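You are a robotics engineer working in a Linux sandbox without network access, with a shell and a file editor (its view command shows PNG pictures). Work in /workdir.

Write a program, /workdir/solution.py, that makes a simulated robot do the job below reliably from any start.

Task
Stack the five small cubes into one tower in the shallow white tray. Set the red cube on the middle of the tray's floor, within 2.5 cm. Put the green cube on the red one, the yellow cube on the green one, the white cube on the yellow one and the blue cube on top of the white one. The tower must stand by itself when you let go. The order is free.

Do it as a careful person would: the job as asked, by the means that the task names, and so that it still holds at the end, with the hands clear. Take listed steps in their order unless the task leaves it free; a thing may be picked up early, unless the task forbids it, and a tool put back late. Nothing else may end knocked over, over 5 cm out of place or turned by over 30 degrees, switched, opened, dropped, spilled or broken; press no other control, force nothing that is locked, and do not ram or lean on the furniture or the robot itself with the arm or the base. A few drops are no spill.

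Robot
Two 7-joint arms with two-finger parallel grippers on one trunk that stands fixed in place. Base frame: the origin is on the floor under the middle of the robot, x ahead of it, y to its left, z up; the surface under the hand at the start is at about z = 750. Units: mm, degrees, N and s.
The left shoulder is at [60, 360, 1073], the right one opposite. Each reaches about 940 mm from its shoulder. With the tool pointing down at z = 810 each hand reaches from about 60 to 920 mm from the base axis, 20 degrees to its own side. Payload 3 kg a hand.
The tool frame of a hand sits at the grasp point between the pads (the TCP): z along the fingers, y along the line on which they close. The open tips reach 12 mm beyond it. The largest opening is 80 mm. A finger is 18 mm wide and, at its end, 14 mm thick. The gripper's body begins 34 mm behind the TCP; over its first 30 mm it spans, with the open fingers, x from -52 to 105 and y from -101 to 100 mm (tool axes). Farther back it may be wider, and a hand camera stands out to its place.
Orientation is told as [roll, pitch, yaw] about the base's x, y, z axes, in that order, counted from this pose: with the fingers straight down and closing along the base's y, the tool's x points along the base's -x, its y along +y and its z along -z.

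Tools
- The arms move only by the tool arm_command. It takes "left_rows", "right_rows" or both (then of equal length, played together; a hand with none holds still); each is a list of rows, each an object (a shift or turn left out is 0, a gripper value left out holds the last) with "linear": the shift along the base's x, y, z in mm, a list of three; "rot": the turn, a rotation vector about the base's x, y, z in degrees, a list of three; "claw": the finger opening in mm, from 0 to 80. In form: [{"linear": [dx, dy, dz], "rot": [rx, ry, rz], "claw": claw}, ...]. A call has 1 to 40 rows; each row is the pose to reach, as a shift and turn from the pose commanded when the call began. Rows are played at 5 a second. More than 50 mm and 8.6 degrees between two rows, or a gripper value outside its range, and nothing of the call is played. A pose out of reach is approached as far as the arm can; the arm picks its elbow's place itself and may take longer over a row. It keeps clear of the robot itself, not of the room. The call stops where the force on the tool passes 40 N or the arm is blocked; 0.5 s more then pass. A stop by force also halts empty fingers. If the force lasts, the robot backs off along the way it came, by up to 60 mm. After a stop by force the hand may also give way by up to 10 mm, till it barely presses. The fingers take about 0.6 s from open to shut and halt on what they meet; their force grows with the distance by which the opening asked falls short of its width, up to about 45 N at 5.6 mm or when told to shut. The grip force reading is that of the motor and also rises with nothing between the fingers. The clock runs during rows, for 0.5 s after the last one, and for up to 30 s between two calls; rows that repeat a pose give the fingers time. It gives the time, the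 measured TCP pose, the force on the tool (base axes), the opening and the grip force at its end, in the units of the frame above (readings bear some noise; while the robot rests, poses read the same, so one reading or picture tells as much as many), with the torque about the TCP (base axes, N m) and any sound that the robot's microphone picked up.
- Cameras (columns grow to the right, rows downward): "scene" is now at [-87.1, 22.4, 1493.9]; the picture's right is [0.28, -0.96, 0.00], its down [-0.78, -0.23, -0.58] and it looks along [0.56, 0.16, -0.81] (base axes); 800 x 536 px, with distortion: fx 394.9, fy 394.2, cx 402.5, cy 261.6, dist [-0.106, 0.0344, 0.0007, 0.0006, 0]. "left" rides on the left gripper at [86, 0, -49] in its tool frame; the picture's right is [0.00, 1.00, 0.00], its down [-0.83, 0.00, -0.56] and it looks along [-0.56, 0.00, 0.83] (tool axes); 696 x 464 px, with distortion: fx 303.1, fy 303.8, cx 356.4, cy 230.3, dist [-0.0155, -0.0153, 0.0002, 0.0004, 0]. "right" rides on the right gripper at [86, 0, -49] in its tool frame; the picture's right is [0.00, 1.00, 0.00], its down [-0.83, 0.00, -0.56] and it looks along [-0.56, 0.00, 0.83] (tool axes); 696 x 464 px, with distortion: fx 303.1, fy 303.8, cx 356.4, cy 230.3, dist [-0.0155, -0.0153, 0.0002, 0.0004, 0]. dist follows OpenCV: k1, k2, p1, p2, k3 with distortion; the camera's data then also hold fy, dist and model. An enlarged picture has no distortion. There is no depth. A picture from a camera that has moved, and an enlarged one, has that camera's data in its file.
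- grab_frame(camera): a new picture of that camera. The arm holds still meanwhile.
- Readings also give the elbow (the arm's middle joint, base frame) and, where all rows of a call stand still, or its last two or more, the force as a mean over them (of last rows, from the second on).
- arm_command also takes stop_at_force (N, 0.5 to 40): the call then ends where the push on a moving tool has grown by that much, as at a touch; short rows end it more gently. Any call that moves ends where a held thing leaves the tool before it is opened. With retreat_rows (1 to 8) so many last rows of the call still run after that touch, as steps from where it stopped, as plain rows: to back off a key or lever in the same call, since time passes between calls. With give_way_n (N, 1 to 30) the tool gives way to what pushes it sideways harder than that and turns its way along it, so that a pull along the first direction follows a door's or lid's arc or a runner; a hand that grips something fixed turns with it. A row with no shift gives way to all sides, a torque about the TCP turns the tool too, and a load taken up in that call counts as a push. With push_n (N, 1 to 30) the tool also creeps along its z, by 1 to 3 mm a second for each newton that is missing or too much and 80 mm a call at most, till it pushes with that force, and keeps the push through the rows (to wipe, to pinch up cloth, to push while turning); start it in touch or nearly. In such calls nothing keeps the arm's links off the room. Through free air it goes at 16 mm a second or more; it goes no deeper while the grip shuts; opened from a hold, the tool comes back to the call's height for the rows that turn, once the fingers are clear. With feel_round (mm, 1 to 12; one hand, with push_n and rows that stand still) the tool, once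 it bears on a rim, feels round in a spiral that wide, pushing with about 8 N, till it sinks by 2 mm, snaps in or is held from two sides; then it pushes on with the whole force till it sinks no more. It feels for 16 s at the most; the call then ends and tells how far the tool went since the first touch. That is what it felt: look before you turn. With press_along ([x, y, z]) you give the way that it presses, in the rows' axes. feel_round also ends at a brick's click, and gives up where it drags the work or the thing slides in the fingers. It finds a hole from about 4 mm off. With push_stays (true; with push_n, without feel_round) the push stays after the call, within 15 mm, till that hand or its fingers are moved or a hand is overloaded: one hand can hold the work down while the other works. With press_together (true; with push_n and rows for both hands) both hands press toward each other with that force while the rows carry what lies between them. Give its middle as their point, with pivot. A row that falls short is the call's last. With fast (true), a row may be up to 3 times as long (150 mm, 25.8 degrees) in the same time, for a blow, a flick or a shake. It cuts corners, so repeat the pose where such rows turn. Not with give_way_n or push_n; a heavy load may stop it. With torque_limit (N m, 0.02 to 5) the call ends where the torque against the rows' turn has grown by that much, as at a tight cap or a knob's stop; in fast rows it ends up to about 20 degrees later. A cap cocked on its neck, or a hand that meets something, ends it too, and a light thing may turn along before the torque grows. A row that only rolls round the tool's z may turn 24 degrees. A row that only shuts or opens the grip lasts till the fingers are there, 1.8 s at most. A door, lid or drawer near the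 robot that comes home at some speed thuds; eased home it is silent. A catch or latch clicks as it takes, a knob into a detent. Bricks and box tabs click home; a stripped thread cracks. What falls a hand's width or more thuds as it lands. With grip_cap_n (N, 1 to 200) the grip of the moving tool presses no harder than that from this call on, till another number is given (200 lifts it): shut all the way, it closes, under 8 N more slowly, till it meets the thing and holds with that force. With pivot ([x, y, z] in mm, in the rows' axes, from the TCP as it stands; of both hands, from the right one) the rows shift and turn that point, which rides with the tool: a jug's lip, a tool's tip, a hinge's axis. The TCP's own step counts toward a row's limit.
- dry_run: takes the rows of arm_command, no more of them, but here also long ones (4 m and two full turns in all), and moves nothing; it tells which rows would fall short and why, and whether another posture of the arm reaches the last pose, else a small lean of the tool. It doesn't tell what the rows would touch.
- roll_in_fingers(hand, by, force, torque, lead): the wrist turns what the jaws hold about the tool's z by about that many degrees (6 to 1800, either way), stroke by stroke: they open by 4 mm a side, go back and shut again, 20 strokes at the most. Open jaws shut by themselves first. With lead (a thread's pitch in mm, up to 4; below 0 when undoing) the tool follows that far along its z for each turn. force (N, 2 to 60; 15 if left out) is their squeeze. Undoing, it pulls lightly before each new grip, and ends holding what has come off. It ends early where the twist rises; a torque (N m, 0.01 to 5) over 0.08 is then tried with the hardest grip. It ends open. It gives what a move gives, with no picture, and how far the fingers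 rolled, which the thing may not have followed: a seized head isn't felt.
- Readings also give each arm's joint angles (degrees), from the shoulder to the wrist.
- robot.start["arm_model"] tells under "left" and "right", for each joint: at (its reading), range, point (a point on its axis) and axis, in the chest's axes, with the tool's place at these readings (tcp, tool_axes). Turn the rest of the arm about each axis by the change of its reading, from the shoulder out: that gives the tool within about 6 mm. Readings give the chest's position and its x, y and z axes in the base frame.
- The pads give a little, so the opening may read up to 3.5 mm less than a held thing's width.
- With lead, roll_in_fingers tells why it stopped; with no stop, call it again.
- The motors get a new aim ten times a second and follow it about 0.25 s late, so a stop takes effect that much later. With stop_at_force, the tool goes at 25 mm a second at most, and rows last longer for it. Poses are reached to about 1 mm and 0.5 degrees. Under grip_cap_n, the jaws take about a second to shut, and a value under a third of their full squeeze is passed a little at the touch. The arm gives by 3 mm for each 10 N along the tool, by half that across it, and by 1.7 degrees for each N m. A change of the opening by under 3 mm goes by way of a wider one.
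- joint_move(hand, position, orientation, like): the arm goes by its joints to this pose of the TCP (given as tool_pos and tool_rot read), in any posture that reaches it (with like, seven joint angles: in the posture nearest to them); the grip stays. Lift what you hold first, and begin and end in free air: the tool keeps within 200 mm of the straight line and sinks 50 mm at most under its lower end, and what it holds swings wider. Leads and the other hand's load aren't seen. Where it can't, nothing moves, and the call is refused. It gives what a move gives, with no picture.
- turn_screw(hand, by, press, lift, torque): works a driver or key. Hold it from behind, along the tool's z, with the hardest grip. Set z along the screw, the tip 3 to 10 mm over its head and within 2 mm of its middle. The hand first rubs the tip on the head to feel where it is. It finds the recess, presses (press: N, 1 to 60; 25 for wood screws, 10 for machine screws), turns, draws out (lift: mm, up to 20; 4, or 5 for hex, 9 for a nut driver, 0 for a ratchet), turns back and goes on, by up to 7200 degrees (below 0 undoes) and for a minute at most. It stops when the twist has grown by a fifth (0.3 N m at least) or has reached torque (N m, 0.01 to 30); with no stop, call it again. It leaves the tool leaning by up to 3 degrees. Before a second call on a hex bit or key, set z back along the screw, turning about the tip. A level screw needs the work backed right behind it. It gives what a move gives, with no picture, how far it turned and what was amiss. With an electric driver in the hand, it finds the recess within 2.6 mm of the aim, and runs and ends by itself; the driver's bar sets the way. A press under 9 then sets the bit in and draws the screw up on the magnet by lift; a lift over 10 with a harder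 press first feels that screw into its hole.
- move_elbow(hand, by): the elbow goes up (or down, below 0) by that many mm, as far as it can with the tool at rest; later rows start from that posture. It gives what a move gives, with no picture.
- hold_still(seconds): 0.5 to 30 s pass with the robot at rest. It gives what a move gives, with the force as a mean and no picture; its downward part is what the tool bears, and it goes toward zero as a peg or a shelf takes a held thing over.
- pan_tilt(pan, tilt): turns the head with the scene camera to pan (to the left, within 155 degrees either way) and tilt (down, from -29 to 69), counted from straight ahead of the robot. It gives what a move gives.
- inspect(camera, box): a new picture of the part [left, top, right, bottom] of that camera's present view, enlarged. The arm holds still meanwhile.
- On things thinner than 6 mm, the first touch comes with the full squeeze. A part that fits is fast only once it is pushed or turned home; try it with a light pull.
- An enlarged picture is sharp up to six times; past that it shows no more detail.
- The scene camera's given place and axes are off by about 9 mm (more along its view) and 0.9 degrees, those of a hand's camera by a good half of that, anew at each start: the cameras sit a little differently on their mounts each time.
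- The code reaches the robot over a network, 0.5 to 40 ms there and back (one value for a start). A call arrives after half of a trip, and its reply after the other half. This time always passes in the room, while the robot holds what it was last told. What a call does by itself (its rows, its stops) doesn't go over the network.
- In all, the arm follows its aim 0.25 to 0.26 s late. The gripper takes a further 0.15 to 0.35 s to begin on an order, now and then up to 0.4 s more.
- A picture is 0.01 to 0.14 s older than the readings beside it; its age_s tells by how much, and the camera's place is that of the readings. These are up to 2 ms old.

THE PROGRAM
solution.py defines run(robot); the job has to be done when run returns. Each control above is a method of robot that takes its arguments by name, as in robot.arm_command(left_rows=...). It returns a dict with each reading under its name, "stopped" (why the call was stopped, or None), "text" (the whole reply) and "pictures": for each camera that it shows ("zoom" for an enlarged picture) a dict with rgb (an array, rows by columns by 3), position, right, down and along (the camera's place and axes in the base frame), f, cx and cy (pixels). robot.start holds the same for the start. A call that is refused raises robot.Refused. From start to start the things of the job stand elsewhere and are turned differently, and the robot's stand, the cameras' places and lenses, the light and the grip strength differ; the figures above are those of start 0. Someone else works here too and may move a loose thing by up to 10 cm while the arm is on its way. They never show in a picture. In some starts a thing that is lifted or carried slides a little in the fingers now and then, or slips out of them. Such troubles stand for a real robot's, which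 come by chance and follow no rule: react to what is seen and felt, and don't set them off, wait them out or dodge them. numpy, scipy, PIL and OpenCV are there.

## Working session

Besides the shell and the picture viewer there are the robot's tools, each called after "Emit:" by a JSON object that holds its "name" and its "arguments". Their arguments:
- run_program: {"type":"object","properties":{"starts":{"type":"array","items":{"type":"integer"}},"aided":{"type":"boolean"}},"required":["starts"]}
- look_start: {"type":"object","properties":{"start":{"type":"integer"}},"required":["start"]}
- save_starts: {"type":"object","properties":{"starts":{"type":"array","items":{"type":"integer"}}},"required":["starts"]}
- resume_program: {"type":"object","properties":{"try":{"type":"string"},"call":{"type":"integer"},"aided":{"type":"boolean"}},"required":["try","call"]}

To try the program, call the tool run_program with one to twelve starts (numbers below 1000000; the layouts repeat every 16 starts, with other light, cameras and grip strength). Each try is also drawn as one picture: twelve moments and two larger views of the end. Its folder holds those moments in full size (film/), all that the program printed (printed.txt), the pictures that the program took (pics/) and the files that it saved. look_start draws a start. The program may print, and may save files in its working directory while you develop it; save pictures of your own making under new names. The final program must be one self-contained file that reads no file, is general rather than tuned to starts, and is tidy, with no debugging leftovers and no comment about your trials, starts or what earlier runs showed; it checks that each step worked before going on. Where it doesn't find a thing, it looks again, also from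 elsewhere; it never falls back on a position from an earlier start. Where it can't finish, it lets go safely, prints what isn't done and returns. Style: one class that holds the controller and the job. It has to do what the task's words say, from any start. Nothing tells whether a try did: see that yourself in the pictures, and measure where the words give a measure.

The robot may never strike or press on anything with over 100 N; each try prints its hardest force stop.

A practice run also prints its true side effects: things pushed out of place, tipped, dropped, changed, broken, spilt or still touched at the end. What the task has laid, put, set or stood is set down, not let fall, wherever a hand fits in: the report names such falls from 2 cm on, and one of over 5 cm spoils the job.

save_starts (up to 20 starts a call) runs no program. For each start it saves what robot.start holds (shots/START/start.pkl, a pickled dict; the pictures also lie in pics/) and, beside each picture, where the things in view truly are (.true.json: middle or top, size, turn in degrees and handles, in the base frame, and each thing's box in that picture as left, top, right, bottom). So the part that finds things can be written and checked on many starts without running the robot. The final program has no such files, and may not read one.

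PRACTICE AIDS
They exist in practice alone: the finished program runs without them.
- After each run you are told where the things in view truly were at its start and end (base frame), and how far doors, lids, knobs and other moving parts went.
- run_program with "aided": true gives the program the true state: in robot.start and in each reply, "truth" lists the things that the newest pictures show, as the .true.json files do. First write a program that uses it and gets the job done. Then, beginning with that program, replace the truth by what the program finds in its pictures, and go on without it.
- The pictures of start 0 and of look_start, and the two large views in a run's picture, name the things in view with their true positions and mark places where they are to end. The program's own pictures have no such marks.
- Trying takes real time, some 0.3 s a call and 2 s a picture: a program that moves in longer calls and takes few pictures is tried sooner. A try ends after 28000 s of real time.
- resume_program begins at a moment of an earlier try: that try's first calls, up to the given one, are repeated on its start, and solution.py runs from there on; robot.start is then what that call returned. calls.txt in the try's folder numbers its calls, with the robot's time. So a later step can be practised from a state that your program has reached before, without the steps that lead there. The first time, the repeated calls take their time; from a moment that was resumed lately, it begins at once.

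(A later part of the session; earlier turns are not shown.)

Emit:
{"name": "run_program", "arguments": {"starts": [70010,412012,8813,654414,33615,960000,1601,248002], "aided": false}}

```text
start 70010: the program ran to its end; ended at 274 s after 155 calls; force stops 0; side effects: none; picture: runs/024_start70010/film.png
truly, at the start (base frame, mm): small cube middle [609.0, 75.0, 770.0], turned 4.0 degrees; cube tray top [650.0, -100.0, 752.0], turned -94.0 degrees; small cube middle [902.0, -93.0, 770.0], turned -29.0 degrees; small cube middle [842.0, -172.0, 770.0], turned 0.0 degrees; small cube middle [705.0, 285.0, 770.0], turned 163.0 degrees; small blue cube middle [927.0, 204.0, 773.0], turned -1.0 degrees; cube tray middle [650.0, -100.0, 760.0], turned -90.0 degrees; white ribbon connector middle [796.0, 383.0, 753.0], turned -85.0 degrees; white jumper ribbon middle [798.0, 458.0, 771.0]; purple jumper ribbon middle [826.0, 472.0, 774.0]; mini screwdriver middle [861.0, 181.0, 756.0], turned -106.0 degrees; navy ribbon plug middle [803.0, 511.0, 768.0], turned -89.0 degrees; white ribbon plug middle [821.0, 509.0, 768.0], turned -89.0 degrees; near silicone mat middle [868.0, 163.0, 752.0], turned -88.0 degrees; purple ribbon connector middle [866.0, 443.0, 753.0], turned -8.0 degrees; short capacitor middle [842.0, 502.0, 768.0], turned -89.0 degrees
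truly, at the end (base frame, mm): small cube middle [650.0, -100.0, 774.0], turned 0.0 degrees; cube tray top [650.0, -100.0, 752.0], turned -94.0 degrees; small cube middle [652.0, -101.0, 814.0], turned -1.0 degrees; small cube middle [652.0, -102.0, 854.0], turned 89.0 degrees; small cube middle [652.0, -103.0, 894.0], turned 179.0 degrees; small blue cube middle [652.0, -102.0, 934.0], turned -2.0 degrees
truly, parts that move: coarse current knob turns from 0 (shut) to 270 (open) degrees: 27 at the start, 27 to 27 on the way, 27 at the end; fine current knob turns from 0 (shut) to 270 (open) degrees: 185 at the start, 185 to 185 on the way, 185 at the end
Set the red cube on the tray
Set the yellow cube aside
Set the green cube aside
Set the green cube on the red one
Set the yellow cube on the green one
Set the white cube on the yellow one
Set the blue cube on the white one
The tower stands: red, green, yellow, white, blue

start 412012: the program ran to its end; ended at 209 s after 120 calls; force stops 0; side effects: none; picture: runs/024_start412012/film.png
truly, at the start (base frame, mm): small cube middle [508.0, 106.0, 770.0], turned 11.0 degrees; cube tray top [600.0, -100.0, 752.0], turned -94.0 degrees; small cube middle [767.0, -151.0, 770.0], turned -154.0 degrees; small cube middle [745.0, -248.0, 770.0], turned 100.0 degrees; small cube middle [623.0, 184.0, 770.0], turned 19.0 degrees; small blue cube middle [850.0, 161.0, 772.0], turned -113.0 degrees; cube tray middle [600.0, -100.0, 760.0], turned -90.0 degrees; white ribbon connector middle [746.0, 384.0, 753.0], turned -85.0 degrees; mini screwdriver middle [810.0, 181.0, 756.0], turned -106.0 degrees; white jumper ribbon middle [748.0, 459.0, 771.0]; near silicone mat middle [818.0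, 163.0, 752.0], turned -88.0 degrees; purple jumper ribbon middle [776.0, 472.0, 774.0]; navy ribbon plug middle [753.0, 511.0, 768.0], turned -89.0 degrees; purple ribbon connector middle [816.0, 443.0, 753.0], turned -8.0 degrees
truly, at the end (base frame, mm): small cube middle [599.0, -100.0, 774.0], turned 0.0 degrees; cube tray top [600.0, -100.0, 752.0], turned -94.0 degrees; small cube middle [600.0, -100.0, 814.0], turned -180.0 degrees; small cube middle [600.0, -100.0, 854.0], turned 90.0 degrees; small cube middle [598.0, -99.0, 894.0], turned 0.0 degrees; small blue cube middle [598.0, -100.0, 934.0], turned -90.0 degrees; white jumper ribbon middle [748.0, 459.0, 771.0]; white ribbon connector middle [746.0, 384.0, 753.0], turned -85.0 degrees
truly, parts that move: coarse current knob turns from 0 (shut) to 270 (open) degrees: 27 at the start, 27 to 27 on the way, 27 at the end; fine current knob turns from 0 (shut) to 270 (open) degrees: 185 at the start, 185 to 185 on the way, 185 at the end
Set the red cube on the tray
Set the green cube on the red one
Set the yellow cube on the green one
Set the white cube on the yellow one
Set the blue cube on the white one
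The tower stands: red, green, yellow, white, blue

start 8813: the program ran to its end; ended at 200 s after 116 calls; force stops 0; side effects: none; picture: runs/024_start8813/film.png
truly, at the start (base frame, mm): small cube middle [503.0, 258.0, 770.0], turned -10.0 degrees; cube tray top [600.0, -100.0, 752.0], turned -94.0 degrees; small cube middle [780.0, -100.0, 770.0], turned -70.0 degrees; small cube middle [703.0, -300.0, 770.0], turned -110.0 degrees; small cube middle [625.0, 273.0, 770.0], turned 59.0 degrees; small blue cube middle [850.0, 161.0, 772.0], turned -113.0 degrees; white ribbon connector middle [746.0, 383.0, 753.0], turned -85.0 degrees; mini screwdriver middle [811.0, 181.0, 756.0], turned -106.0 degrees; near silicone mat middle [818.0, 163.0, 752.0], turned -88.0 degrees; white jumper ribbon middle [748.0, 458.0, 771.0]; purple jumper ribbon middle [776.0, 472.0, 774.0]; cube tray middle [600.0, -100.0, 760.0], turned -90.0 degrees; purple ribbon connector middle [816.0, 443.0, 753.0], turned -8.0 degrees; violet ribbon plug middle [760.0, 506.0, 768.0], turned -89.0 degrees; navy ribbon plug middle [753.0, 511.0, 768.0], turned -89.0 degrees; white ribbon plug middle [771.0, 509.0, 768.0], turned -89.0 degrees
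truly, at the end (base frame, mm): small cube middle [600.0, -100.0, 774.0], turned 0.0 degrees; cube tray top [600.0, -100.0, 752.0], turned -94.0 degrees; small cube middle [601.0, -100.0, 814.0], turned -89.0 degrees; small cube middle [602.0, -100.0, 854.0], turned -89.0 degrees; small cube middle [603.0, -98.0, 894.0], turned 91.0 degrees; small blue cube middle [604.0, -97.0, 934.0], turned -88.0 degrees; white jumper ribbon middle [748.0, 458.0, 771.0]; white ribbon connector middle [746.0, 383.0, 753.0], turned -85.0 degrees
truly, parts that move: parts scale tare button slides from 0 (shut) to 2 (open) mm: -0 at the start, -0 to -0 on the way, -0 at the end; coarse current knob turns from 0 (shut) to 270 (open) degrees: 27 at the start, 27 to 27 on the way, 27 at the end; fine current knob turns from 0 (shut) to 270 (open) degrees: 185 at the start, 185 to 185 on the way, 185 at the end
Set the red cube on the tray
Set the green cube on the red one
Set the yellow cube on the green one
Set the white cube on the yellow one
Set the blue cube on the white one
The tower stands: red, green, yellow, white, blue

start 654414: the program ran to its end; ended at 205 s after 119 calls; force stops 0; side effects: none; picture: runs/024_start654414/film.png
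truly, at the start (base frame, mm): small cube middle [455.0, 103.0, 770.0], turned -78.0 degrees; cube tray top [550.0, -50.0, 752.0], turned -94.0 degrees; small cube middle [759.0, -7.0, 770.0], turned -126.0 degrees; small cube middle [787.0, -203.0, 770.0], turned 130.0 degrees; small cube middle [535.0, 167.0, 770.0], turned -10.0 degrees; small blue cube middle [691.0, 169.0, 772.0], turned -103.0 degrees; cube tray middle [550.0, -50.0, 760.0], turned -90.0 degrees; mini screwdriver middle [761.0, 231.0, 756.0], turned -106.0 degrees; white ribbon connector middle [696.0, 433.0, 753.0], turned -85.0 degrees; near silicone mat middle [768.0, 213.0, 752.0], turned -88.0 degrees; white jumper ribbon middle [698.0, 508.0, 771.0]; four-way jumper plug middle [845.0, 30.0, 751.0], turned -121.0 degrees; purple jumper ribbon middle [726.0, 522.0, 774.0]; navy ribbon plug middle [703.0, 561.0, 768.0], turned -89.0 degrees; purple ribbon connector middle [766.0, 493.0, 753.0], turned -8.0 degrees
truly, at the end (base frame, mm): small cube middle [550.0, -50.0, 774.0], turned -90.0 degrees; cube tray top [550.0, -50.0, 752.0], turned -94.0 degrees; small cube middle [551.0, -50.0, 814.0], turned -90.0 degrees; small cube middle [551.0, -50.0, 854.0], turned 89.0 degrees; small cube middle [551.0, -51.0, 894.0], turned -1.0 degrees; small blue cube middle [552.0, -51.0, 934.0], turned -90.0 degrees; white jumper ribbon middle [698.0, 508.0, 771.0]; parts scale tare button middle [639.0, -620.0, 769.0], slid to -0.0 (shut 0.0, open 2.0)
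truly, parts that move: parts scale tare button slides from 0 (shut) to 2 (open) mm: -0 at the start, -0 to -0 on the way, -0 at the end
Set the red cube on the tray
Set the green cube on the red one
Set the yellow cube on the green one
Set the white cube on the yellow one
Set the blue cube on the white one
The tower stands: red, green, yellow, white, blue

start 33615: the program ran to its end; ended at 198 s after 116 calls; force stops 0; side effects: none; picture: runs/024_start33615/film.png
truly, at the start (base frame, mm): small cube middle [396.0, 149.0, 770.0], turned -139.0 degrees; cube tray top [500.0, -100.0, 752.0], turned -94.0 degrees; small cube middle [694.0, -102.0, 770.0], turned -6.0 degrees; small cube middle [815.0, -277.0, 770.0], turned 171.0 degrees; small cube middle [532.0, 261.0, 770.0], turned -147.0 degrees; small blue cube middle [750.0, 161.0, 772.0], turned -113.0 degrees; white ribbon connector middle [646.0, 383.0, 753.0], turned -85.0 degrees; white jumper ribbon middle [648.0, 458.0, 771.0]; purple jumper ribbon middle [676.0, 472.0, 774.0]; mini screwdriver middle [711.0, 181.0, 756.0], turned -106.0 degrees; purple ribbon connector middle [716.0, 443.0, 753.0], turned -8.0 degrees; violet ribbon plug middle [660.0, 506.0, 768.0], turned -89.0 degrees; navy ribbon plug middle [653.0, 511.0, 768.0], turned -89.0 degrees; rainbow jumper ribbon middle [746.0, 466.0, 778.0]; short capacitor middle [692.0, 502.0, 768.0], turned -89.0 degrees; near silicone mat middle [718.0, 163.0, 752.0], turned -88.0 degrees
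truly, at the end (base frame, mm): small cube middle [499.0, -99.0, 774.0], turned 180.0 degrees; cube tray top [500.0, -100.0, 752.0], turned -94.0 degrees; small cube middle [500.0, -98.0, 814.0], turned -1.0 degrees; small cube middle [500.0, -97.0, 854.0], turned 179.0 degrees; small cube middle [500.0, -98.0, 894.0], turned 178.0 degrees; small blue cube middle [500.0, -97.0, 934.0], turned -93.0 degrees; white jumper ribbon middle [648.0, 458.0, 771.0]; purple jumper ribbon middle [676.0, 472.0, 774.0]; wired breadboard middle [691.0, 488.0, 756.0], turned -89.0 degrees; navy jumper ribbon middle [730.0, 509.0, 792.0]; cube tray middle [500.0, -100.0, 760.0], turned -90.0 degrees; parts scale tare button middle [589.0, -670.0, 769.0], slid to -0.0 (shut 0.0, open 2.0); controller board middle [696.0, 542.0, 760.0], turned 91.0 degrees; green craft mat middle [722.0, 464.0, 751.0], turned -89.0 degrees; violet jumper ribbon middle [743.0, 494.0, 784.0]; rainbow jumper ribbon middle [746.0, 466.0, 778.0]
truly, parts that move: coarse current knob turns from 0 (shut) to 270 (open) degrees: 27 at the start, 27 to 27 on the way, 27 at the end; fine current knob turns from 0 (shut) to 270 (open) degrees: 185 at the start, 185 to 185 on the way, 185 at the end; parts scale tare button slides from 0 (shut) to 2 (open) mm: -0 at the start, -0 to -0 on the way, -0 at the end
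Set the red cube on the tray
Set the green cube on the red one
Set the yellow cube on the green one
Set the white cube on the yellow one
Set the blue cube on the white one
The tower stands: red, green, yellow, white, blue

start 960000: the program ran to its end; ended at 199 s after 116 calls; force stops 0; side effects: none; picture: runs/024_start960000/film.png
truly, at the start (base frame, mm): small cube middle [510.0, 158.0, 770.0], turned 157.0 degrees; cube tray top [550.0, -50.0, 752.0], turned -94.0 degrees; small cube middle [672.0, -43.0, 770.0], turned 39.0 degrees; small cube middle [749.0, -222.0, 770.0], turned -33.0 degrees; small cube middle [587.0, 345.0, 770.0], turned -53.0 degrees; small blue cube middle [822.0, 226.0, 773.0], turned -53.0 degrees; cube tray middle [550.0, -50.0, 760.0], turned -90.0 degrees; white ribbon connector middle [696.0, 433.0, 753.0], turned -85.0 degrees; four-way jumper plug middle [845.0, 30.0, 751.0], turned -121.0 degrees; white jumper ribbon middle [698.0, 508.0, 771.0]; mini screwdriver middle [761.0, 231.0, 756.0], turned -106.0 degrees; purple jumper ribbon middle [726.0, 522.0, 774.0]; near silicone mat middle [768.0, 213.0, 752.0], turned -88.0 degrees; parts scale middle [725.0, -565.0, 759.0], turned -90.0 degrees
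truly, at the end (base frame, mm): small cube middle [550.0, -50.0, 774.0], turned -180.0 degrees; cube tray top [550.0, -50.0, 752.0], turned -94.0 degrees; small cube middle [550.0, -50.0, 814.0], turned 0.0 degrees; small cube middle [550.0, -50.0, 854.0], turned 0.0 degrees; small cube middle [550.0, -50.0, 894.0], turned -90.0 degrees; small blue cube middle [550.0, -50.0, 934.0], turned -90.0 degrees; white ribbon connector middle [696.0, 433.0, 753.0], turned -85.0 degrees; white jumper ribbon middle [698.0, 508.0, 771.0]; parts scale tare button middle [639.0, -620.0, 769.0], slid to -0.0 (shut 0.0, open 2.0); purple jumper ribbon middle [726.0, 522.0, 774.0]
truly, parts that move: parts scale tare button slides from 0 (shut) to 2 (open) mm: -0 at the start, -0 to -0 on the way, -0 at the end; coarse current knob turns from 0 (shut) to 270 (open) degrees: 27 at the start, 27 to 27 on the way, 27 at the end
Set the red cube on the tray
Set the green cube on the red one
Set the yellow cube on the green one
Set the white cube on the yellow one
Set the blue cube on the white one
The tower stands: red, green, yellow, white, blue

start 1601: the program ran to its end; ended at 205 s after 117 calls; force stops 0; side effects: none; picture: runs/024_start1601/film.png
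truly, at the start (base frame, mm): small cube middle [488.0, 89.0, 770.0], turned 80.0 degrees; cube tray top [600.0, -100.0, 752.0], turned -94.0 degrees; small cube middle [851.0, -123.0, 770.0], turned -79.0 degrees; small cube middle [727.0, -200.0, 770.0], turned 40.0 degrees; small cube middle [589.0, 272.0, 770.0], turned 28.0 degrees; small blue cube middle [865.0, 186.0, 773.0], turned 4.0 degrees; cube tray middle [600.0, -100.0, 760.0], turned -90.0 degrees; white ribbon connector middle [746.0, 383.0, 753.0], turned -85.0 degrees; white jumper ribbon middle [748.0, 458.0, 771.0]; mini screwdriver middle [811.0, 181.0, 756.0], turned -106.0 degrees; purple jumper ribbon middle [776.0, 472.0, 774.0]; near silicone mat middle [818.0, 163.0, 752.0], turned -88.0 degrees; navy ribbon plug middle [753.0, 511.0, 768.0], turned -89.0 degrees; violet ribbon plug middle [760.0, 506.0, 768.0], turned -89.0 degrees; purple ribbon connector middle [816.0, 443.0, 753.0], turned -8.0 degrees; white ribbon plug middle [771.0, 509.0, 768.0], turned -89.0 degrees
truly, at the end (base frame, mm): small cube middle [601.0, -100.0, 774.0], turned 90.0 degrees; cube tray top [600.0, -100.0, 752.0], turned -94.0 degrees; small cube middle [601.0, -101.0, 814.0], turned -90.0 degrees; small cube middle [600.0, -102.0, 854.0], turned 0.0 degrees; small cube middle [601.0, -103.0, 894.0], turned 0.0 degrees; small blue cube middle [601.0, -102.0, 934.0], turned 0.0 degrees; white jumper ribbon middle [748.0, 458.0, 771.0]; white ribbon connector middle [746.0, 383.0, 753.0], turned -85.0 degrees
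Set the red cube on the tray
Set the green cube on the red one
Set the yellow cube on the green one
Set the white cube on the yellow one
Set the blue cube on the white one
The tower stands: red, green, yellow, white, blue

start 248002: the program ran to its end; ended at 205 s after 118 calls; force stops 0; side effects: none; picture: runs/024_start248002/film.png
truly, at the start (base frame, mm): small cube middle [495.0, 37.0, 770.0], turned 9.0 degrees; cube tray top [550.0, -100.0, 752.0], turned -94.0 degrees; small cube middle [729.0, -65.0, 770.0], turned -142.0 degrees; small cube middle [813.0, -244.0, 770.0], turned -70.0 degrees; small cube middle [545.0, 227.0, 770.0], turned 76.0 degrees; small blue cube middle [830.0, 243.0, 773.0], turned 170.0 degrees; mini screwdriver middle [760.0, 181.0, 756.0], turned -106.0 degrees; cube tray middle [550.0, -100.0, 760.0], turned -90.0 degrees; near silicone mat middle [768.0, 163.0, 752.0], turned -88.0 degrees; white ribbon connector middle [696.0, 384.0, 753.0], turned -85.0 degrees; white jumper ribbon middle [698.0, 459.0, 771.0]; purple jumper ribbon middle [726.0, 472.0, 774.0]; purple ribbon connector middle [766.0, 443.0, 753.0], turned -8.0 degrees; rainbow jumper ribbon middle [796.0, 467.0, 778.0]; green craft mat middle [772.0, 464.0, 751.0], turned -89.0 degrees; violet ribbon plug middle [710.0, 506.0, 768.0], turned -89.0 degrees
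truly, at the end (base frame, mm): small cube middle [550.0, -100.0, 774.0], turned 0.0 degrees; cube tray top [550.0, -100.0, 752.0], turned -94.0 degrees; small cube middle [551.0, -100.0, 814.0], turned 179.0 degrees; small cube middle [551.0, -101.0, 854.0], turned -91.0 degrees; small cube middle [552.0, -102.0, 894.0], turned 88.0 degrees; small blue cube middle [552.0, -102.0, 934.0], turned 178.0 degrees; white jumper ribbon middle [698.0, 459.0, 771.0]; white ribbon connector middle [696.0, 384.0, 753.0], turned -85.0 degrees; purple jumper ribbon middle [726.0, 472.0, 774.0]; cube tray middle [550.0, -100.0, 760.0], turned -90.0 degrees; parts scale tare button middle [639.0, -670.0, 769.0], slid to -0.0 (shut 0.0, open 2.0); wired breadboard middle [741.0, 488.0, 756.0], turned -89.0 degrees
truly, parts that move: parts scale tare button slides from 0 (shut) to 2 (open) mm: -0 at the start, -0 to -0 on the way, -0 at the end; coarse current knob turns from 0 (shut) to 270 (open) degrees: 27 at the start, 27 to 27 on the way, 27 at the end; fine current knob turns from 0 (shut) to 270 (open) degrees: 185 at the start, 185 to 185 on the way, 185 at the end; coarse voltage knob turns from 0 (shut) to 270 (open) degrees: 40.5 at the start, 40.5 to 40.5 on the way, 40.5 at the end; fine voltage knob turns from 0 (shut) to 270 (open) degrees: 94.5 at the start, 94.5 to 94.5 on the way, 94.5 at the end
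Set the red cube on the tray
Set the green cube on the red one
Set the yellow cube on the green one
Set the white cube on the yellow one
Set the blue cube on the white one
The tower stands: red, green, yellow, white, blue
```

Emit:
{"name": "run_program", "arguments": {"starts": [56003,720004,9605,184006,336007,4808,592009,27211], "aided": false}}

```text
start 56003: the program ran to its end; ended at 208 s after 125 calls; force stops 0; side effects: none; picture: runs/025_start56003/film.png
truly, at the start (base frame, mm): small cube middle [539.0, 79.0, 770.0], turned -108.0 degrees; cube tray top [600.0, -150.0, 752.0], turned -94.0 degrees; small cube middle [780.0, -150.0, 770.0], turned -70.0 degrees; small cube middle [887.0, -284.0, 770.0], turned 127.0 degrees; small cube middle [638.0, 161.0, 770.0], turned -115.0 degrees; small blue cube middle [868.0, 92.0, 773.0], turned -110.0 degrees; cube tray middle [600.0, -150.0, 760.0], turned -90.0 degrees; mini screwdriver middle [811.0, 131.0, 756.0], turned -106.0 degrees; white ribbon connector middle [746.0, 333.0, 753.0], turned -85.0 degrees; near silicone mat middle [818.0, 113.0, 752.0], turned -88.0 degrees; white jumper ribbon middle [748.0, 408.0, 771.0]; purple jumper ribbon middle [776.0, 422.0, 774.0]; purple ribbon connector middle [816.0, 393.0, 753.0], turned -8.0 degrees; violet ribbon plug middle [760.0, 456.0, 768.0], turned -89.0 degrees; navy ribbon plug middle [753.0, 461.0, 768.0], turned -89.0 degrees; white ribbon plug middle [771.0, 459.0, 768.0], turned -89.0 degrees
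truly, at the end (base frame, mm): small cube middle [599.0, -149.0, 774.0], turned -90.0 degrees; cube tray top [600.0, -150.0, 752.0], turned -94.0 degrees; small cube middle [599.0, -148.0, 814.0], turned -91.0 degrees; small cube middle [598.0, -151.0, 854.0], turned 89.0 degrees; small cube middle [598.0, -150.0, 894.0], turned -90.0 degrees; small blue cube middle [598.0, -148.0, 934.0], turned -90.0 degrees; cube tray middle [600.0, -150.0, 760.0], turned -90.0 degrees; white jumper ribbon middle [748.0, 408.0, 771.0]; navy ribbon plug middle [753.0, 461.0, 768.0], turned -89.0 degrees; white ribbon connector middle [746.0, 333.0, 753.0], turned -85.0 degrees
truly, parts that move: coarse current knob turns from 0 (shut) to 270 (open) degrees: 27 at the start, 27 to 27 on the way, 27 at the end
Set the red cube on the tray
Set the green cube on the red one
Set the yellow cube on the green one
Set the white cube on the yellow one
Set the blue cube on the white one
The tower stands: red, green, yellow, white, blue

start 720004: the program ran to its end; ended at 196 s after 115 calls; force stops 0; side effects: none; picture: runs/025_start720004/film.png
truly, at the start (base frame, mm): small cube middle [496.0, 123.0, 770.0], turned -66.0 degrees; cube tray top [600.0, -150.0, 752.0], turned -94.0 degrees; small cube middle [751.0, -165.0, 770.0], turned 45.0 degrees; small cube middle [773.0, -303.0, 770.0], turned 119.0 degrees; small cube middle [613.0, 191.0, 770.0], turned -59.0 degrees; small blue cube middle [850.0, 111.0, 772.0], turned -113.0 degrees; cube tray middle [600.0, -150.0, 760.0], turned -90.0 degrees; mini screwdriver middle [810.0, 131.0, 756.0], turned -106.0 degrees; white ribbon connector middle [746.0, 334.0, 753.0], turned -85.0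 degrees; near silicone mat middle [818.0, 113.0, 752.0], turned -88.0 degrees; white jumper ribbon middle [748.0, 409.0, 771.0]; purple jumper ribbon middle [776.0, 422.0, 774.0]; purple ribbon connector middle [816.0, 393.0, 753.0], turned -8.0 degrees; violet ribbon plug middle [760.0, 456.0, 768.0], turned -89.0 degrees; navy ribbon plug middle [753.0, 461.0, 768.0], turned -89.0 degrees
truly, at the end (base frame, mm): small cube middle [600.0, -149.0, 774.0], turned -90.0 degrees; cube tray top [600.0, -150.0, 752.0], turned -94.0 degrees; small cube middle [601.0, -150.0, 814.0], turned 1.0 degrees; small cube middle [602.0, -149.0, 854.0], turned 91.0 degrees; small cube middle [601.0, -151.0, 894.0], turned -89.0 degrees; small blue cube middle [601.0, -151.0, 934.0], turned -90.0 degrees; cube tray middle [600.0, -150.0, 760.0], turned -90.0 degrees; white jumper ribbon middle [748.0, 409.0, 771.0]; white ribbon connector middle [746.0, 334.0, 753.0], turned -85.0 degrees
truly, parts that move: coarse current knob turns from 0 (shut) to 270 (open) degrees: 27 at the start, 27 to 27 on the way, 27 at the end
Set the red cube on the tray
Set the green cube on the red one
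Set the yellow cube on the green one
Set the white cube on the yellow one
Set the blue cube on the white one
The tower stands: red, green, yellow, white, blue

start 9605: the program ran to its end; ended at 195 s after 114 calls; force stops 0; side effects: none; picture: runs/025_start9605/film.png
truly, at the start (base frame, mm): small cube middle [565.0, 176.0, 770.0], turned 166.0 degrees; cube tray top [600.0, -50.0, 752.0], turned -94.0 degrees; small cube middle [780.0, -50.0, 770.0], turned -70.0 degrees; small cube middle [770.0, -229.0, 770.0], turned -142.0 degrees; small cube middle [609.0, 265.0, 770.0], turned 26.0 degrees; small blue cube middle [867.0, 232.0, 773.0], turned 125.0 degrees; white ribbon connector middle [746.0, 433.0, 753.0], turned -85.0 degrees; mini screwdriver middle [811.0, 231.0, 756.0], turned -106.0 degrees; white jumper ribbon middle [748.0, 508.0, 771.0]; near silicone mat middle [818.0, 213.0, 752.0], turned -88.0 degrees; purple jumper ribbon middle [776.0, 522.0, 774.0]; cube tray middle [600.0, -50.0, 760.0], turned -90.0 degrees; purple ribbon connector middle [816.0, 493.0, 753.0], turned -8.0 degrees; violet ribbon plug middle [760.0, 556.0, 768.0], turned -89.0 degrees; navy ribbon plug middle [753.0, 561.0, 768.0], turned -89.0 degrees; wired breadboard middle [791.0, 538.0, 756.0], turned -89.0 degrees
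truly, at the end (base frame, mm): small cube middle [599.0, -50.0, 774.0], turned 180.0 degrees; cube tray top [600.0, -50.0, 752.0], turned -94.0 degrees; small cube middle [599.0, -49.0, 814.0], turned -91.0 degrees; small cube middle [600.0, -49.0, 854.0], turned 179.0 degrees; small cube middle [600.0, -49.0, 894.0], turned -2.0 degrees; small blue cube middle [599.0, -49.0, 934.0], turned 87.0 degrees; white ribbon connector middle [746.0, 433.0, 753.0], turned -85.0 degrees; parts scale tare button middle [689.0, -620.0, 769.0], slid to -0.0 (shut 0.0, open 2.0)
truly, parts that move: parts scale tare button slides from 0 (shut) to 2 (open) mm: -0 at the start, -0 to -0 on the way, -0 at the end; coarse current knob turns from 0 (shut) to 270 (open) degrees: 27 at the start, 27 to 27 on the way, 27 at the end; coarse voltage knob turns from 0 (shut) to 270 (open) degrees: 40.5 at the start, 40.5 to 40.5 on the way, 40.5 at the end
Set the red cube on the tray
Set the green cube on the red one
Set the yellow cube on the green one
Set the white cube on the yellow one
Set the blue cube on the white one
The tower stands: red, green, yellow, white, blue

start 184006: the program ran to its end; ended at 201 s after 116 calls; force stops 0; side effects: none; picture: runs/025_start184006/film.png
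truly, at the start (base frame, mm): small cube middle [561.0, -19.0, 770.0], turned 3.0 degrees; cube tray top [600.0, -150.0, 752.0], turned -94.0 degrees; small cube middle [832.0, -159.0, 770.0], turned -119.0 degrees; small cube middle [902.0, -294.0, 770.0], turned 111.0 degrees; small cube middle [649.0, 60.0, 770.0], turned -160.0 degrees; small blue cube middle [850.0, 111.0, 772.0], turned -113.0 degrees; cube tray middle [600.0, -150.0, 760.0], turned -90.0 degrees; mini screwdriver middle [811.0, 131.0, 756.0], turned -106.0 degrees; near silicone mat middle [818.0, 113.0, 752.0], turned -88.0 degrees; white ribbon connector middle [746.0, 333.0, 753.0], turned -85.0 degrees; white jumper ribbon middle [748.0, 408.0, 771.0]; purple jumper ribbon middle [776.0, 422.0, 774.0]; purple ribbon connector middle [816.0, 393.0, 753.0], turned -8.0 degrees; rainbow jumper ribbon middle [846.0, 416.0, 778.0]; violet ribbon plug middle [760.0, 456.0, 768.0], turned -89.0 degrees; navy ribbon plug middle [753.0, 461.0, 768.0], turned -89.0 degrees
truly, at the end (base frame, mm): small cube middle [600.0, -150.0, 774.0], turned 0.0 degrees; cube tray top [600.0, -150.0, 752.0], turned -94.0 degrees; small cube middle [601.0, -151.0, 814.0], turned -90.0 degrees; small cube middle [602.0, -152.0, 854.0], turned 90.0 degrees; small cube middle [602.0, -152.0, 894.0], turned -180.0 degrees; small blue cube middle [601.0, -153.0, 934.0], turned -90.0 degrees; cube tray middle [600.0, -150.0, 760.0], turned -90.0 degrees; white jumper ribbon middle [748.0, 408.0, 771.0]; navy ribbon plug middle [753.0, 461.0, 768.0], turned -89.0 degrees; white ribbon connector middle [746.0, 333.0, 753.0], turned -85.0 degrees; violet ribbon plug middle [760.0, 456.0, 768.0], turned -89.0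 degrees
Set the red cube on the tray
Set the green cube on the red one
Set the yellow cube on the green one
Set the white cube on the yellow one
Set the blue cube on the white one
The tower stands: red, green, yellow, white, blue

start 336007: the program ran to its end; ended at 195 s after 113 calls; force stops 0; side effects: none; picture: runs/025_start336007/film.png
truly, at the start (base frame, mm): small cube middle [484.0, 40.0, 770.0], turned 36.0 degrees; cube tray top [500.0, -100.0, 752.0], turned -94.0 degrees; small cube middle [786.0, -98.0, 770.0], turned -121.0 degrees; small cube middle [641.0, -140.0, 770.0], turned 96.0 degrees; small cube middle [557.0, 119.0, 770.0], turned -110.0 degrees; small blue cube middle [769.0, 160.0, 773.0], turned -109.0 degrees; white ribbon connector middle [646.0, 383.0, 753.0], turned -85.0 degrees; mini screwdriver middle [711.0, 181.0, 756.0], turned -106.0 degrees; near silicone mat middle [718.0, 163.0, 752.0], turned -88.0 degrees; white jumper ribbon middle [648.0, 458.0, 771.0]; cube tray middle [500.0, -100.0, 760.0], turned -90.0 degrees; purple jumper ribbon middle [676.0, 472.0, 774.0]; purple ribbon connector middle [716.0, 443.0, 753.0], turned -8.0 degrees; violet ribbon plug middle [660.0, 506.0, 768.0], turned -89.0 degrees; navy ribbon plug middle [653.0, 511.0, 768.0], turned -89.0 degrees; wired breadboard middle [691.0, 488.0, 756.0], turned -89.0 degrees
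truly, at the end (base frame, mm): small cube middle [500.0, -100.0, 774.0], turned 0.0 degrees; cube tray top [500.0, -100.0, 752.0], turned -94.0 degrees; small cube middle [501.0, -99.0, 814.0], turned -91.0 degrees; small cube middle [501.0, -99.0, 854.0], turned 89.0 degrees; small cube middle [502.0, -99.0, 894.0], turned -91.0 degrees; small blue cube middle [502.0, -98.0, 934.0], turned -91.0 degrees; white jumper ribbon middle [648.0, 458.0, 771.0]; purple jumper ribbon middle [676.0, 472.0, 774.0]; wired breadboard middle [691.0, 488.0, 756.0], turned -89.0 degrees; cube tray middle [500.0, -100.0, 760.0], turned -90.0 degrees; parts scale tare button middle [589.0, -670.0, 769.0], slid to -0.0 (shut 0.0, open 2.0); navy jumper ribbon middle [730.0, 509.0, 792.0]; tall capacitor middle [729.0, 504.0, 774.0], turned -89.0 degrees; controller board middle [696.0, 542.0, 760.0], turned 91.0 degrees; green craft mat middle [722.0, 464.0, 751.0], turned -89.0 degrees; violet jumper ribbon middle [743.0, 494.0, 784.0]
truly, parts that move: parts scale tare button slides from 0 (shut) to 2 (open) mm: -0 at the start, -0 to -0 on the way, -0 at the end; coarse current knob turns from 0 (shut) to 270 (open) degrees: 27 at the start, 27 to 27 on the way, 27 at the end
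Set the red cube on the tray
Set the green cube on the red one
Set the yellow cube on the green one
Set the white cube on the yellow one
Set the blue cube on the white one
The tower stands: red, green, yellow, white, blue

start 4808: the program ran to its end; ended at 204 s after 120 calls; force stops 0; side effects: none; picture: runs/025_start4808/film.png
truly, at the start (base frame, mm): small cube middle [429.0, 126.0, 770.0], turned -139.0 degrees; cube tray top [550.0, -100.0, 752.0], turned -94.0 degrees; small cube middle [846.0, -185.0, 770.0], turned -92.0 degrees; small cube middle [671.0, -290.0, 770.0], turned -63.0 degrees; small cube middle [575.0, 146.0, 770.0], turned -155.0 degrees; small blue cube middle [800.0, 161.0, 772.0], turned -113.0 degrees; white ribbon connector middle [696.0, 383.0, 753.0], turned -85.0 degrees; cube tray middle [550.0, -100.0, 760.0], turned -90.0 degrees; mini screwdriver middle [761.0, 181.0, 756.0], turned -106.0 degrees; white jumper ribbon middle [698.0, 458.0, 771.0]; near silicone mat middle [768.0, 163.0, 752.0], turned -88.0 degrees; purple jumper ribbon middle [726.0, 472.0, 774.0]; purple ribbon connector middle [766.0, 443.0, 753.0], turned -8.0 degrees; violet ribbon plug middle [710.0, 506.0, 768.0], turned -89.0 degrees; rainbow jumper ribbon middle [796.0, 466.0, 778.0]; navy ribbon plug middle [703.0, 511.0, 768.0], turned -89.0 degrees
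truly, at the end (base frame, mm): small cube middle [549.0, -99.0, 774.0], turned -180.0 degrees; cube tray top [550.0, -100.0, 752.0], turned -94.0 degrees; small cube middle [550.0, -99.0, 814.0], turned -90.0 degrees; small cube middle [550.0, -98.0, 854.0], turned -91.0 degrees; small cube middle [550.0, -98.0, 894.0], turned 179.0 degrees; small blue cube middle [550.0, -98.0, 934.0], turned -91.0 degrees; white jumper ribbon middle [698.0, 458.0, 771.0]; white ribbon connector middle [696.0, 383.0, 753.0], turned -85.0 degrees; purple jumper ribbon middle [726.0, 472.0, 774.0]; cube tray middle [550.0, -100.0, 760.0], turned -90.0 degrees; parts scale tare button middle [639.0, -670.0, 769.0], slid to -0.0 (shut 0.0, open 2.0); wired breadboard middle [741.0, 488.0, 756.0], turned -89.0 degrees
truly, parts that move: parts scale tare button slides from 0 (shut) to 2 (open) mm: -0 at the start, -0 to -0 on the way, -0 at the end; coarse current knob turns from 0 (shut) to 270 (open) degrees: 27 at the start, 27 to 27 on the way, 27 at the end; fine current knob turns from 0 (shut) to 270 (open) degrees: 185 at the start, 185 to 185 on the way, 185 at the end
Set the red cube on the tray
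Set the green cube on the red one
Set the yellow cube on the green one
Set the white cube on the yellow one
Set the blue cube on the white one
The tower stands: red, green, yellow, white, blue

start 592009: the program ran to its end; ended at 193 s after 114 calls; force stops 0; side effects: none; picture: runs/025_start592009/film.png
truly, at the start (base frame, mm): small cube middle [322.0, 155.0, 770.0], turned -130.0 degrees; cube tray top [450.0, -50.0, 752.0], turned -94.0 degrees; small cube middle [742.0, -139.0, 770.0], turned 3.0 degrees; small cube middle [551.0, -176.0, 770.0], turned -48.0 degrees; small cube middle [451.0, 191.0, 770.0], turned 105.0 degrees; small blue cube middle [700.0, 211.0, 772.0], turned -113.0 degrees; mini screwdriver middle [661.0, 231.0, 756.0], turned -106.0 degrees; near silicone mat middle [668.0, 213.0, 752.0], turned -88.0 degrees; white ribbon connector middle [596.0, 433.0, 753.0], turned -85.0 degrees; white jumper ribbon middle [598.0, 508.0, 771.0]; purple jumper ribbon middle [626.0, 522.0, 774.0]; purple ribbon connector middle [666.0, 493.0, 753.0], turned -8.0 degrees; rainbow jumper ribbon middle [696.0, 516.0, 778.0]; green craft mat middle [672.0, 514.0, 751.0], turned -89.0 degrees; violet ribbon plug middle [610.0, 556.0, 768.0], turned -89.0 degrees; wired breadboard middle [641.0, 538.0, 756.0], turned -89.0 degrees
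truly, at the end (base frame, mm): small cube middle [451.0, -50.0, 774.0], turned -90.0 degrees; cube tray top [450.0, -50.0, 752.0], turned -94.0 degrees; small cube middle [451.0, -51.0, 814.0], turned 0.0 degrees; small cube middle [451.0, -51.0, 854.0], turned -90.0 degrees; small cube middle [451.0, -52.0, 894.0], turned 89.0 degrees; small blue cube middle [450.0, -52.0, 934.0], turned -91.0 degrees; white ribbon connector middle [596.0, 433.0, 753.0], turned -85.0 degrees; white jumper ribbon middle [598.0, 508.0, 771.0]; purple jumper ribbon middle [626.0, 522.0, 774.0]; parts scale tare button middle [539.0, -620.0, 769.0], slid to -0.0 (shut 0.0, open 2.0); parts scale middle [625.0, -565.0, 759.0], turned -90.0 degrees; wired breadboard middle [641.0, 538.0, 756.0], turned -89.0 degrees; purple ribbon connector middle [666.0, 493.0, 753.0], turned -8.0 degrees; navy jumper ribbon middle [680.0, 559.0, 792.0]; green craft mat middle [672.0, 514.0, 751.0], turned -89.0 degrees; violet jumper ribbon middle [694.0, 544.0, 784.0]
truly, parts that move: parts scale tare button slides from 0 (shut) to 2 (open) mm: -0 at the start, -0 to -0 on the way, -0 at the end
Set the red cube on the tray
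Set the green cube on the red one
Set the yellow cube on the green one
Set the white cube on the yellow one
Set the blue cube on the white one
The tower stands: red, green, yellow, white, blue

start 27211: the program ran to its end; ended at 193 s after 111 calls; force stops 0; side effects: none; picture: runs/025_start27211/film.png
truly, at the start (base frame, mm): small cube middle [509.0, 100.0, 770.0], turned -47.0 degrees; cube tray top [600.0, -100.0, 752.0], turned -94.0 degrees; small cube middle [831.0, -129.0, 770.0], turned 111.0 degrees; small cube middle [721.0, -231.0, 770.0], turned -16.0 degrees; small cube middle [600.0, 154.0, 770.0], turned -161.0 degrees; small blue cube middle [850.0, 161.0, 772.0], turned -113.0 degrees; cube tray middle [600.0, -100.0, 760.0], turned -90.0 degrees; white ribbon connector middle [746.0, 384.0, 753.0], turned -85.0 degrees; white jumper ribbon middle [748.0, 459.0, 771.0]; purple jumper ribbon middle [776.0, 472.0, 774.0]; mini screwdriver middle [810.0, 181.0, 756.0], turned -106.0 degrees; navy ribbon plug middle [753.0, 511.0, 768.0], turned -89.0 degrees; near silicone mat middle [818.0, 163.0, 752.0], turned -88.0 degrees; purple ribbon connector middle [816.0, 443.0, 753.0], turned -8.0 degrees; short capacitor middle [792.0, 503.0, 768.0], turned -89.0 degrees; wired breadboard middle [791.0, 488.0, 756.0], turned -89.0 degrees
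truly, at the end (base frame, mm): small cube middle [600.0, -99.0, 774.0], turned -90.0 degrees; cube tray top [600.0, -100.0, 752.0], turned -94.0 degrees; small cube middle [601.0, -99.0, 814.0], turned 90.0 degrees; small cube middle [601.0, -100.0, 854.0], turned -1.0 degrees; small cube middle [601.0, -100.0, 894.0], turned 180.0 degrees; small blue cube middle [601.0, -100.0, 934.0], turned -89.0 degrees; white jumper ribbon middle [748.0, 459.0, 771.0]; white ribbon connector middle [746.0, 384.0, 753.0], turned -85.0 degrees
truly, parts that move: coarse current knob turns from 0 (shut) to 270 (open) degrees: 27 at the start, 27 to 27 on the way, 27 at the end; fine current knob turns from 0 (shut) to 270 (open) degrees: 185 at the start, 185 to 185 on the way, 185 at the end
Set the red cube on the tray
Set the green cube on the red one
Set the yellow cube on the green one
Set the white cube on the yellow one
Set the blue cube on the white one
The tower stands: red, green, yellow, white, blue
```

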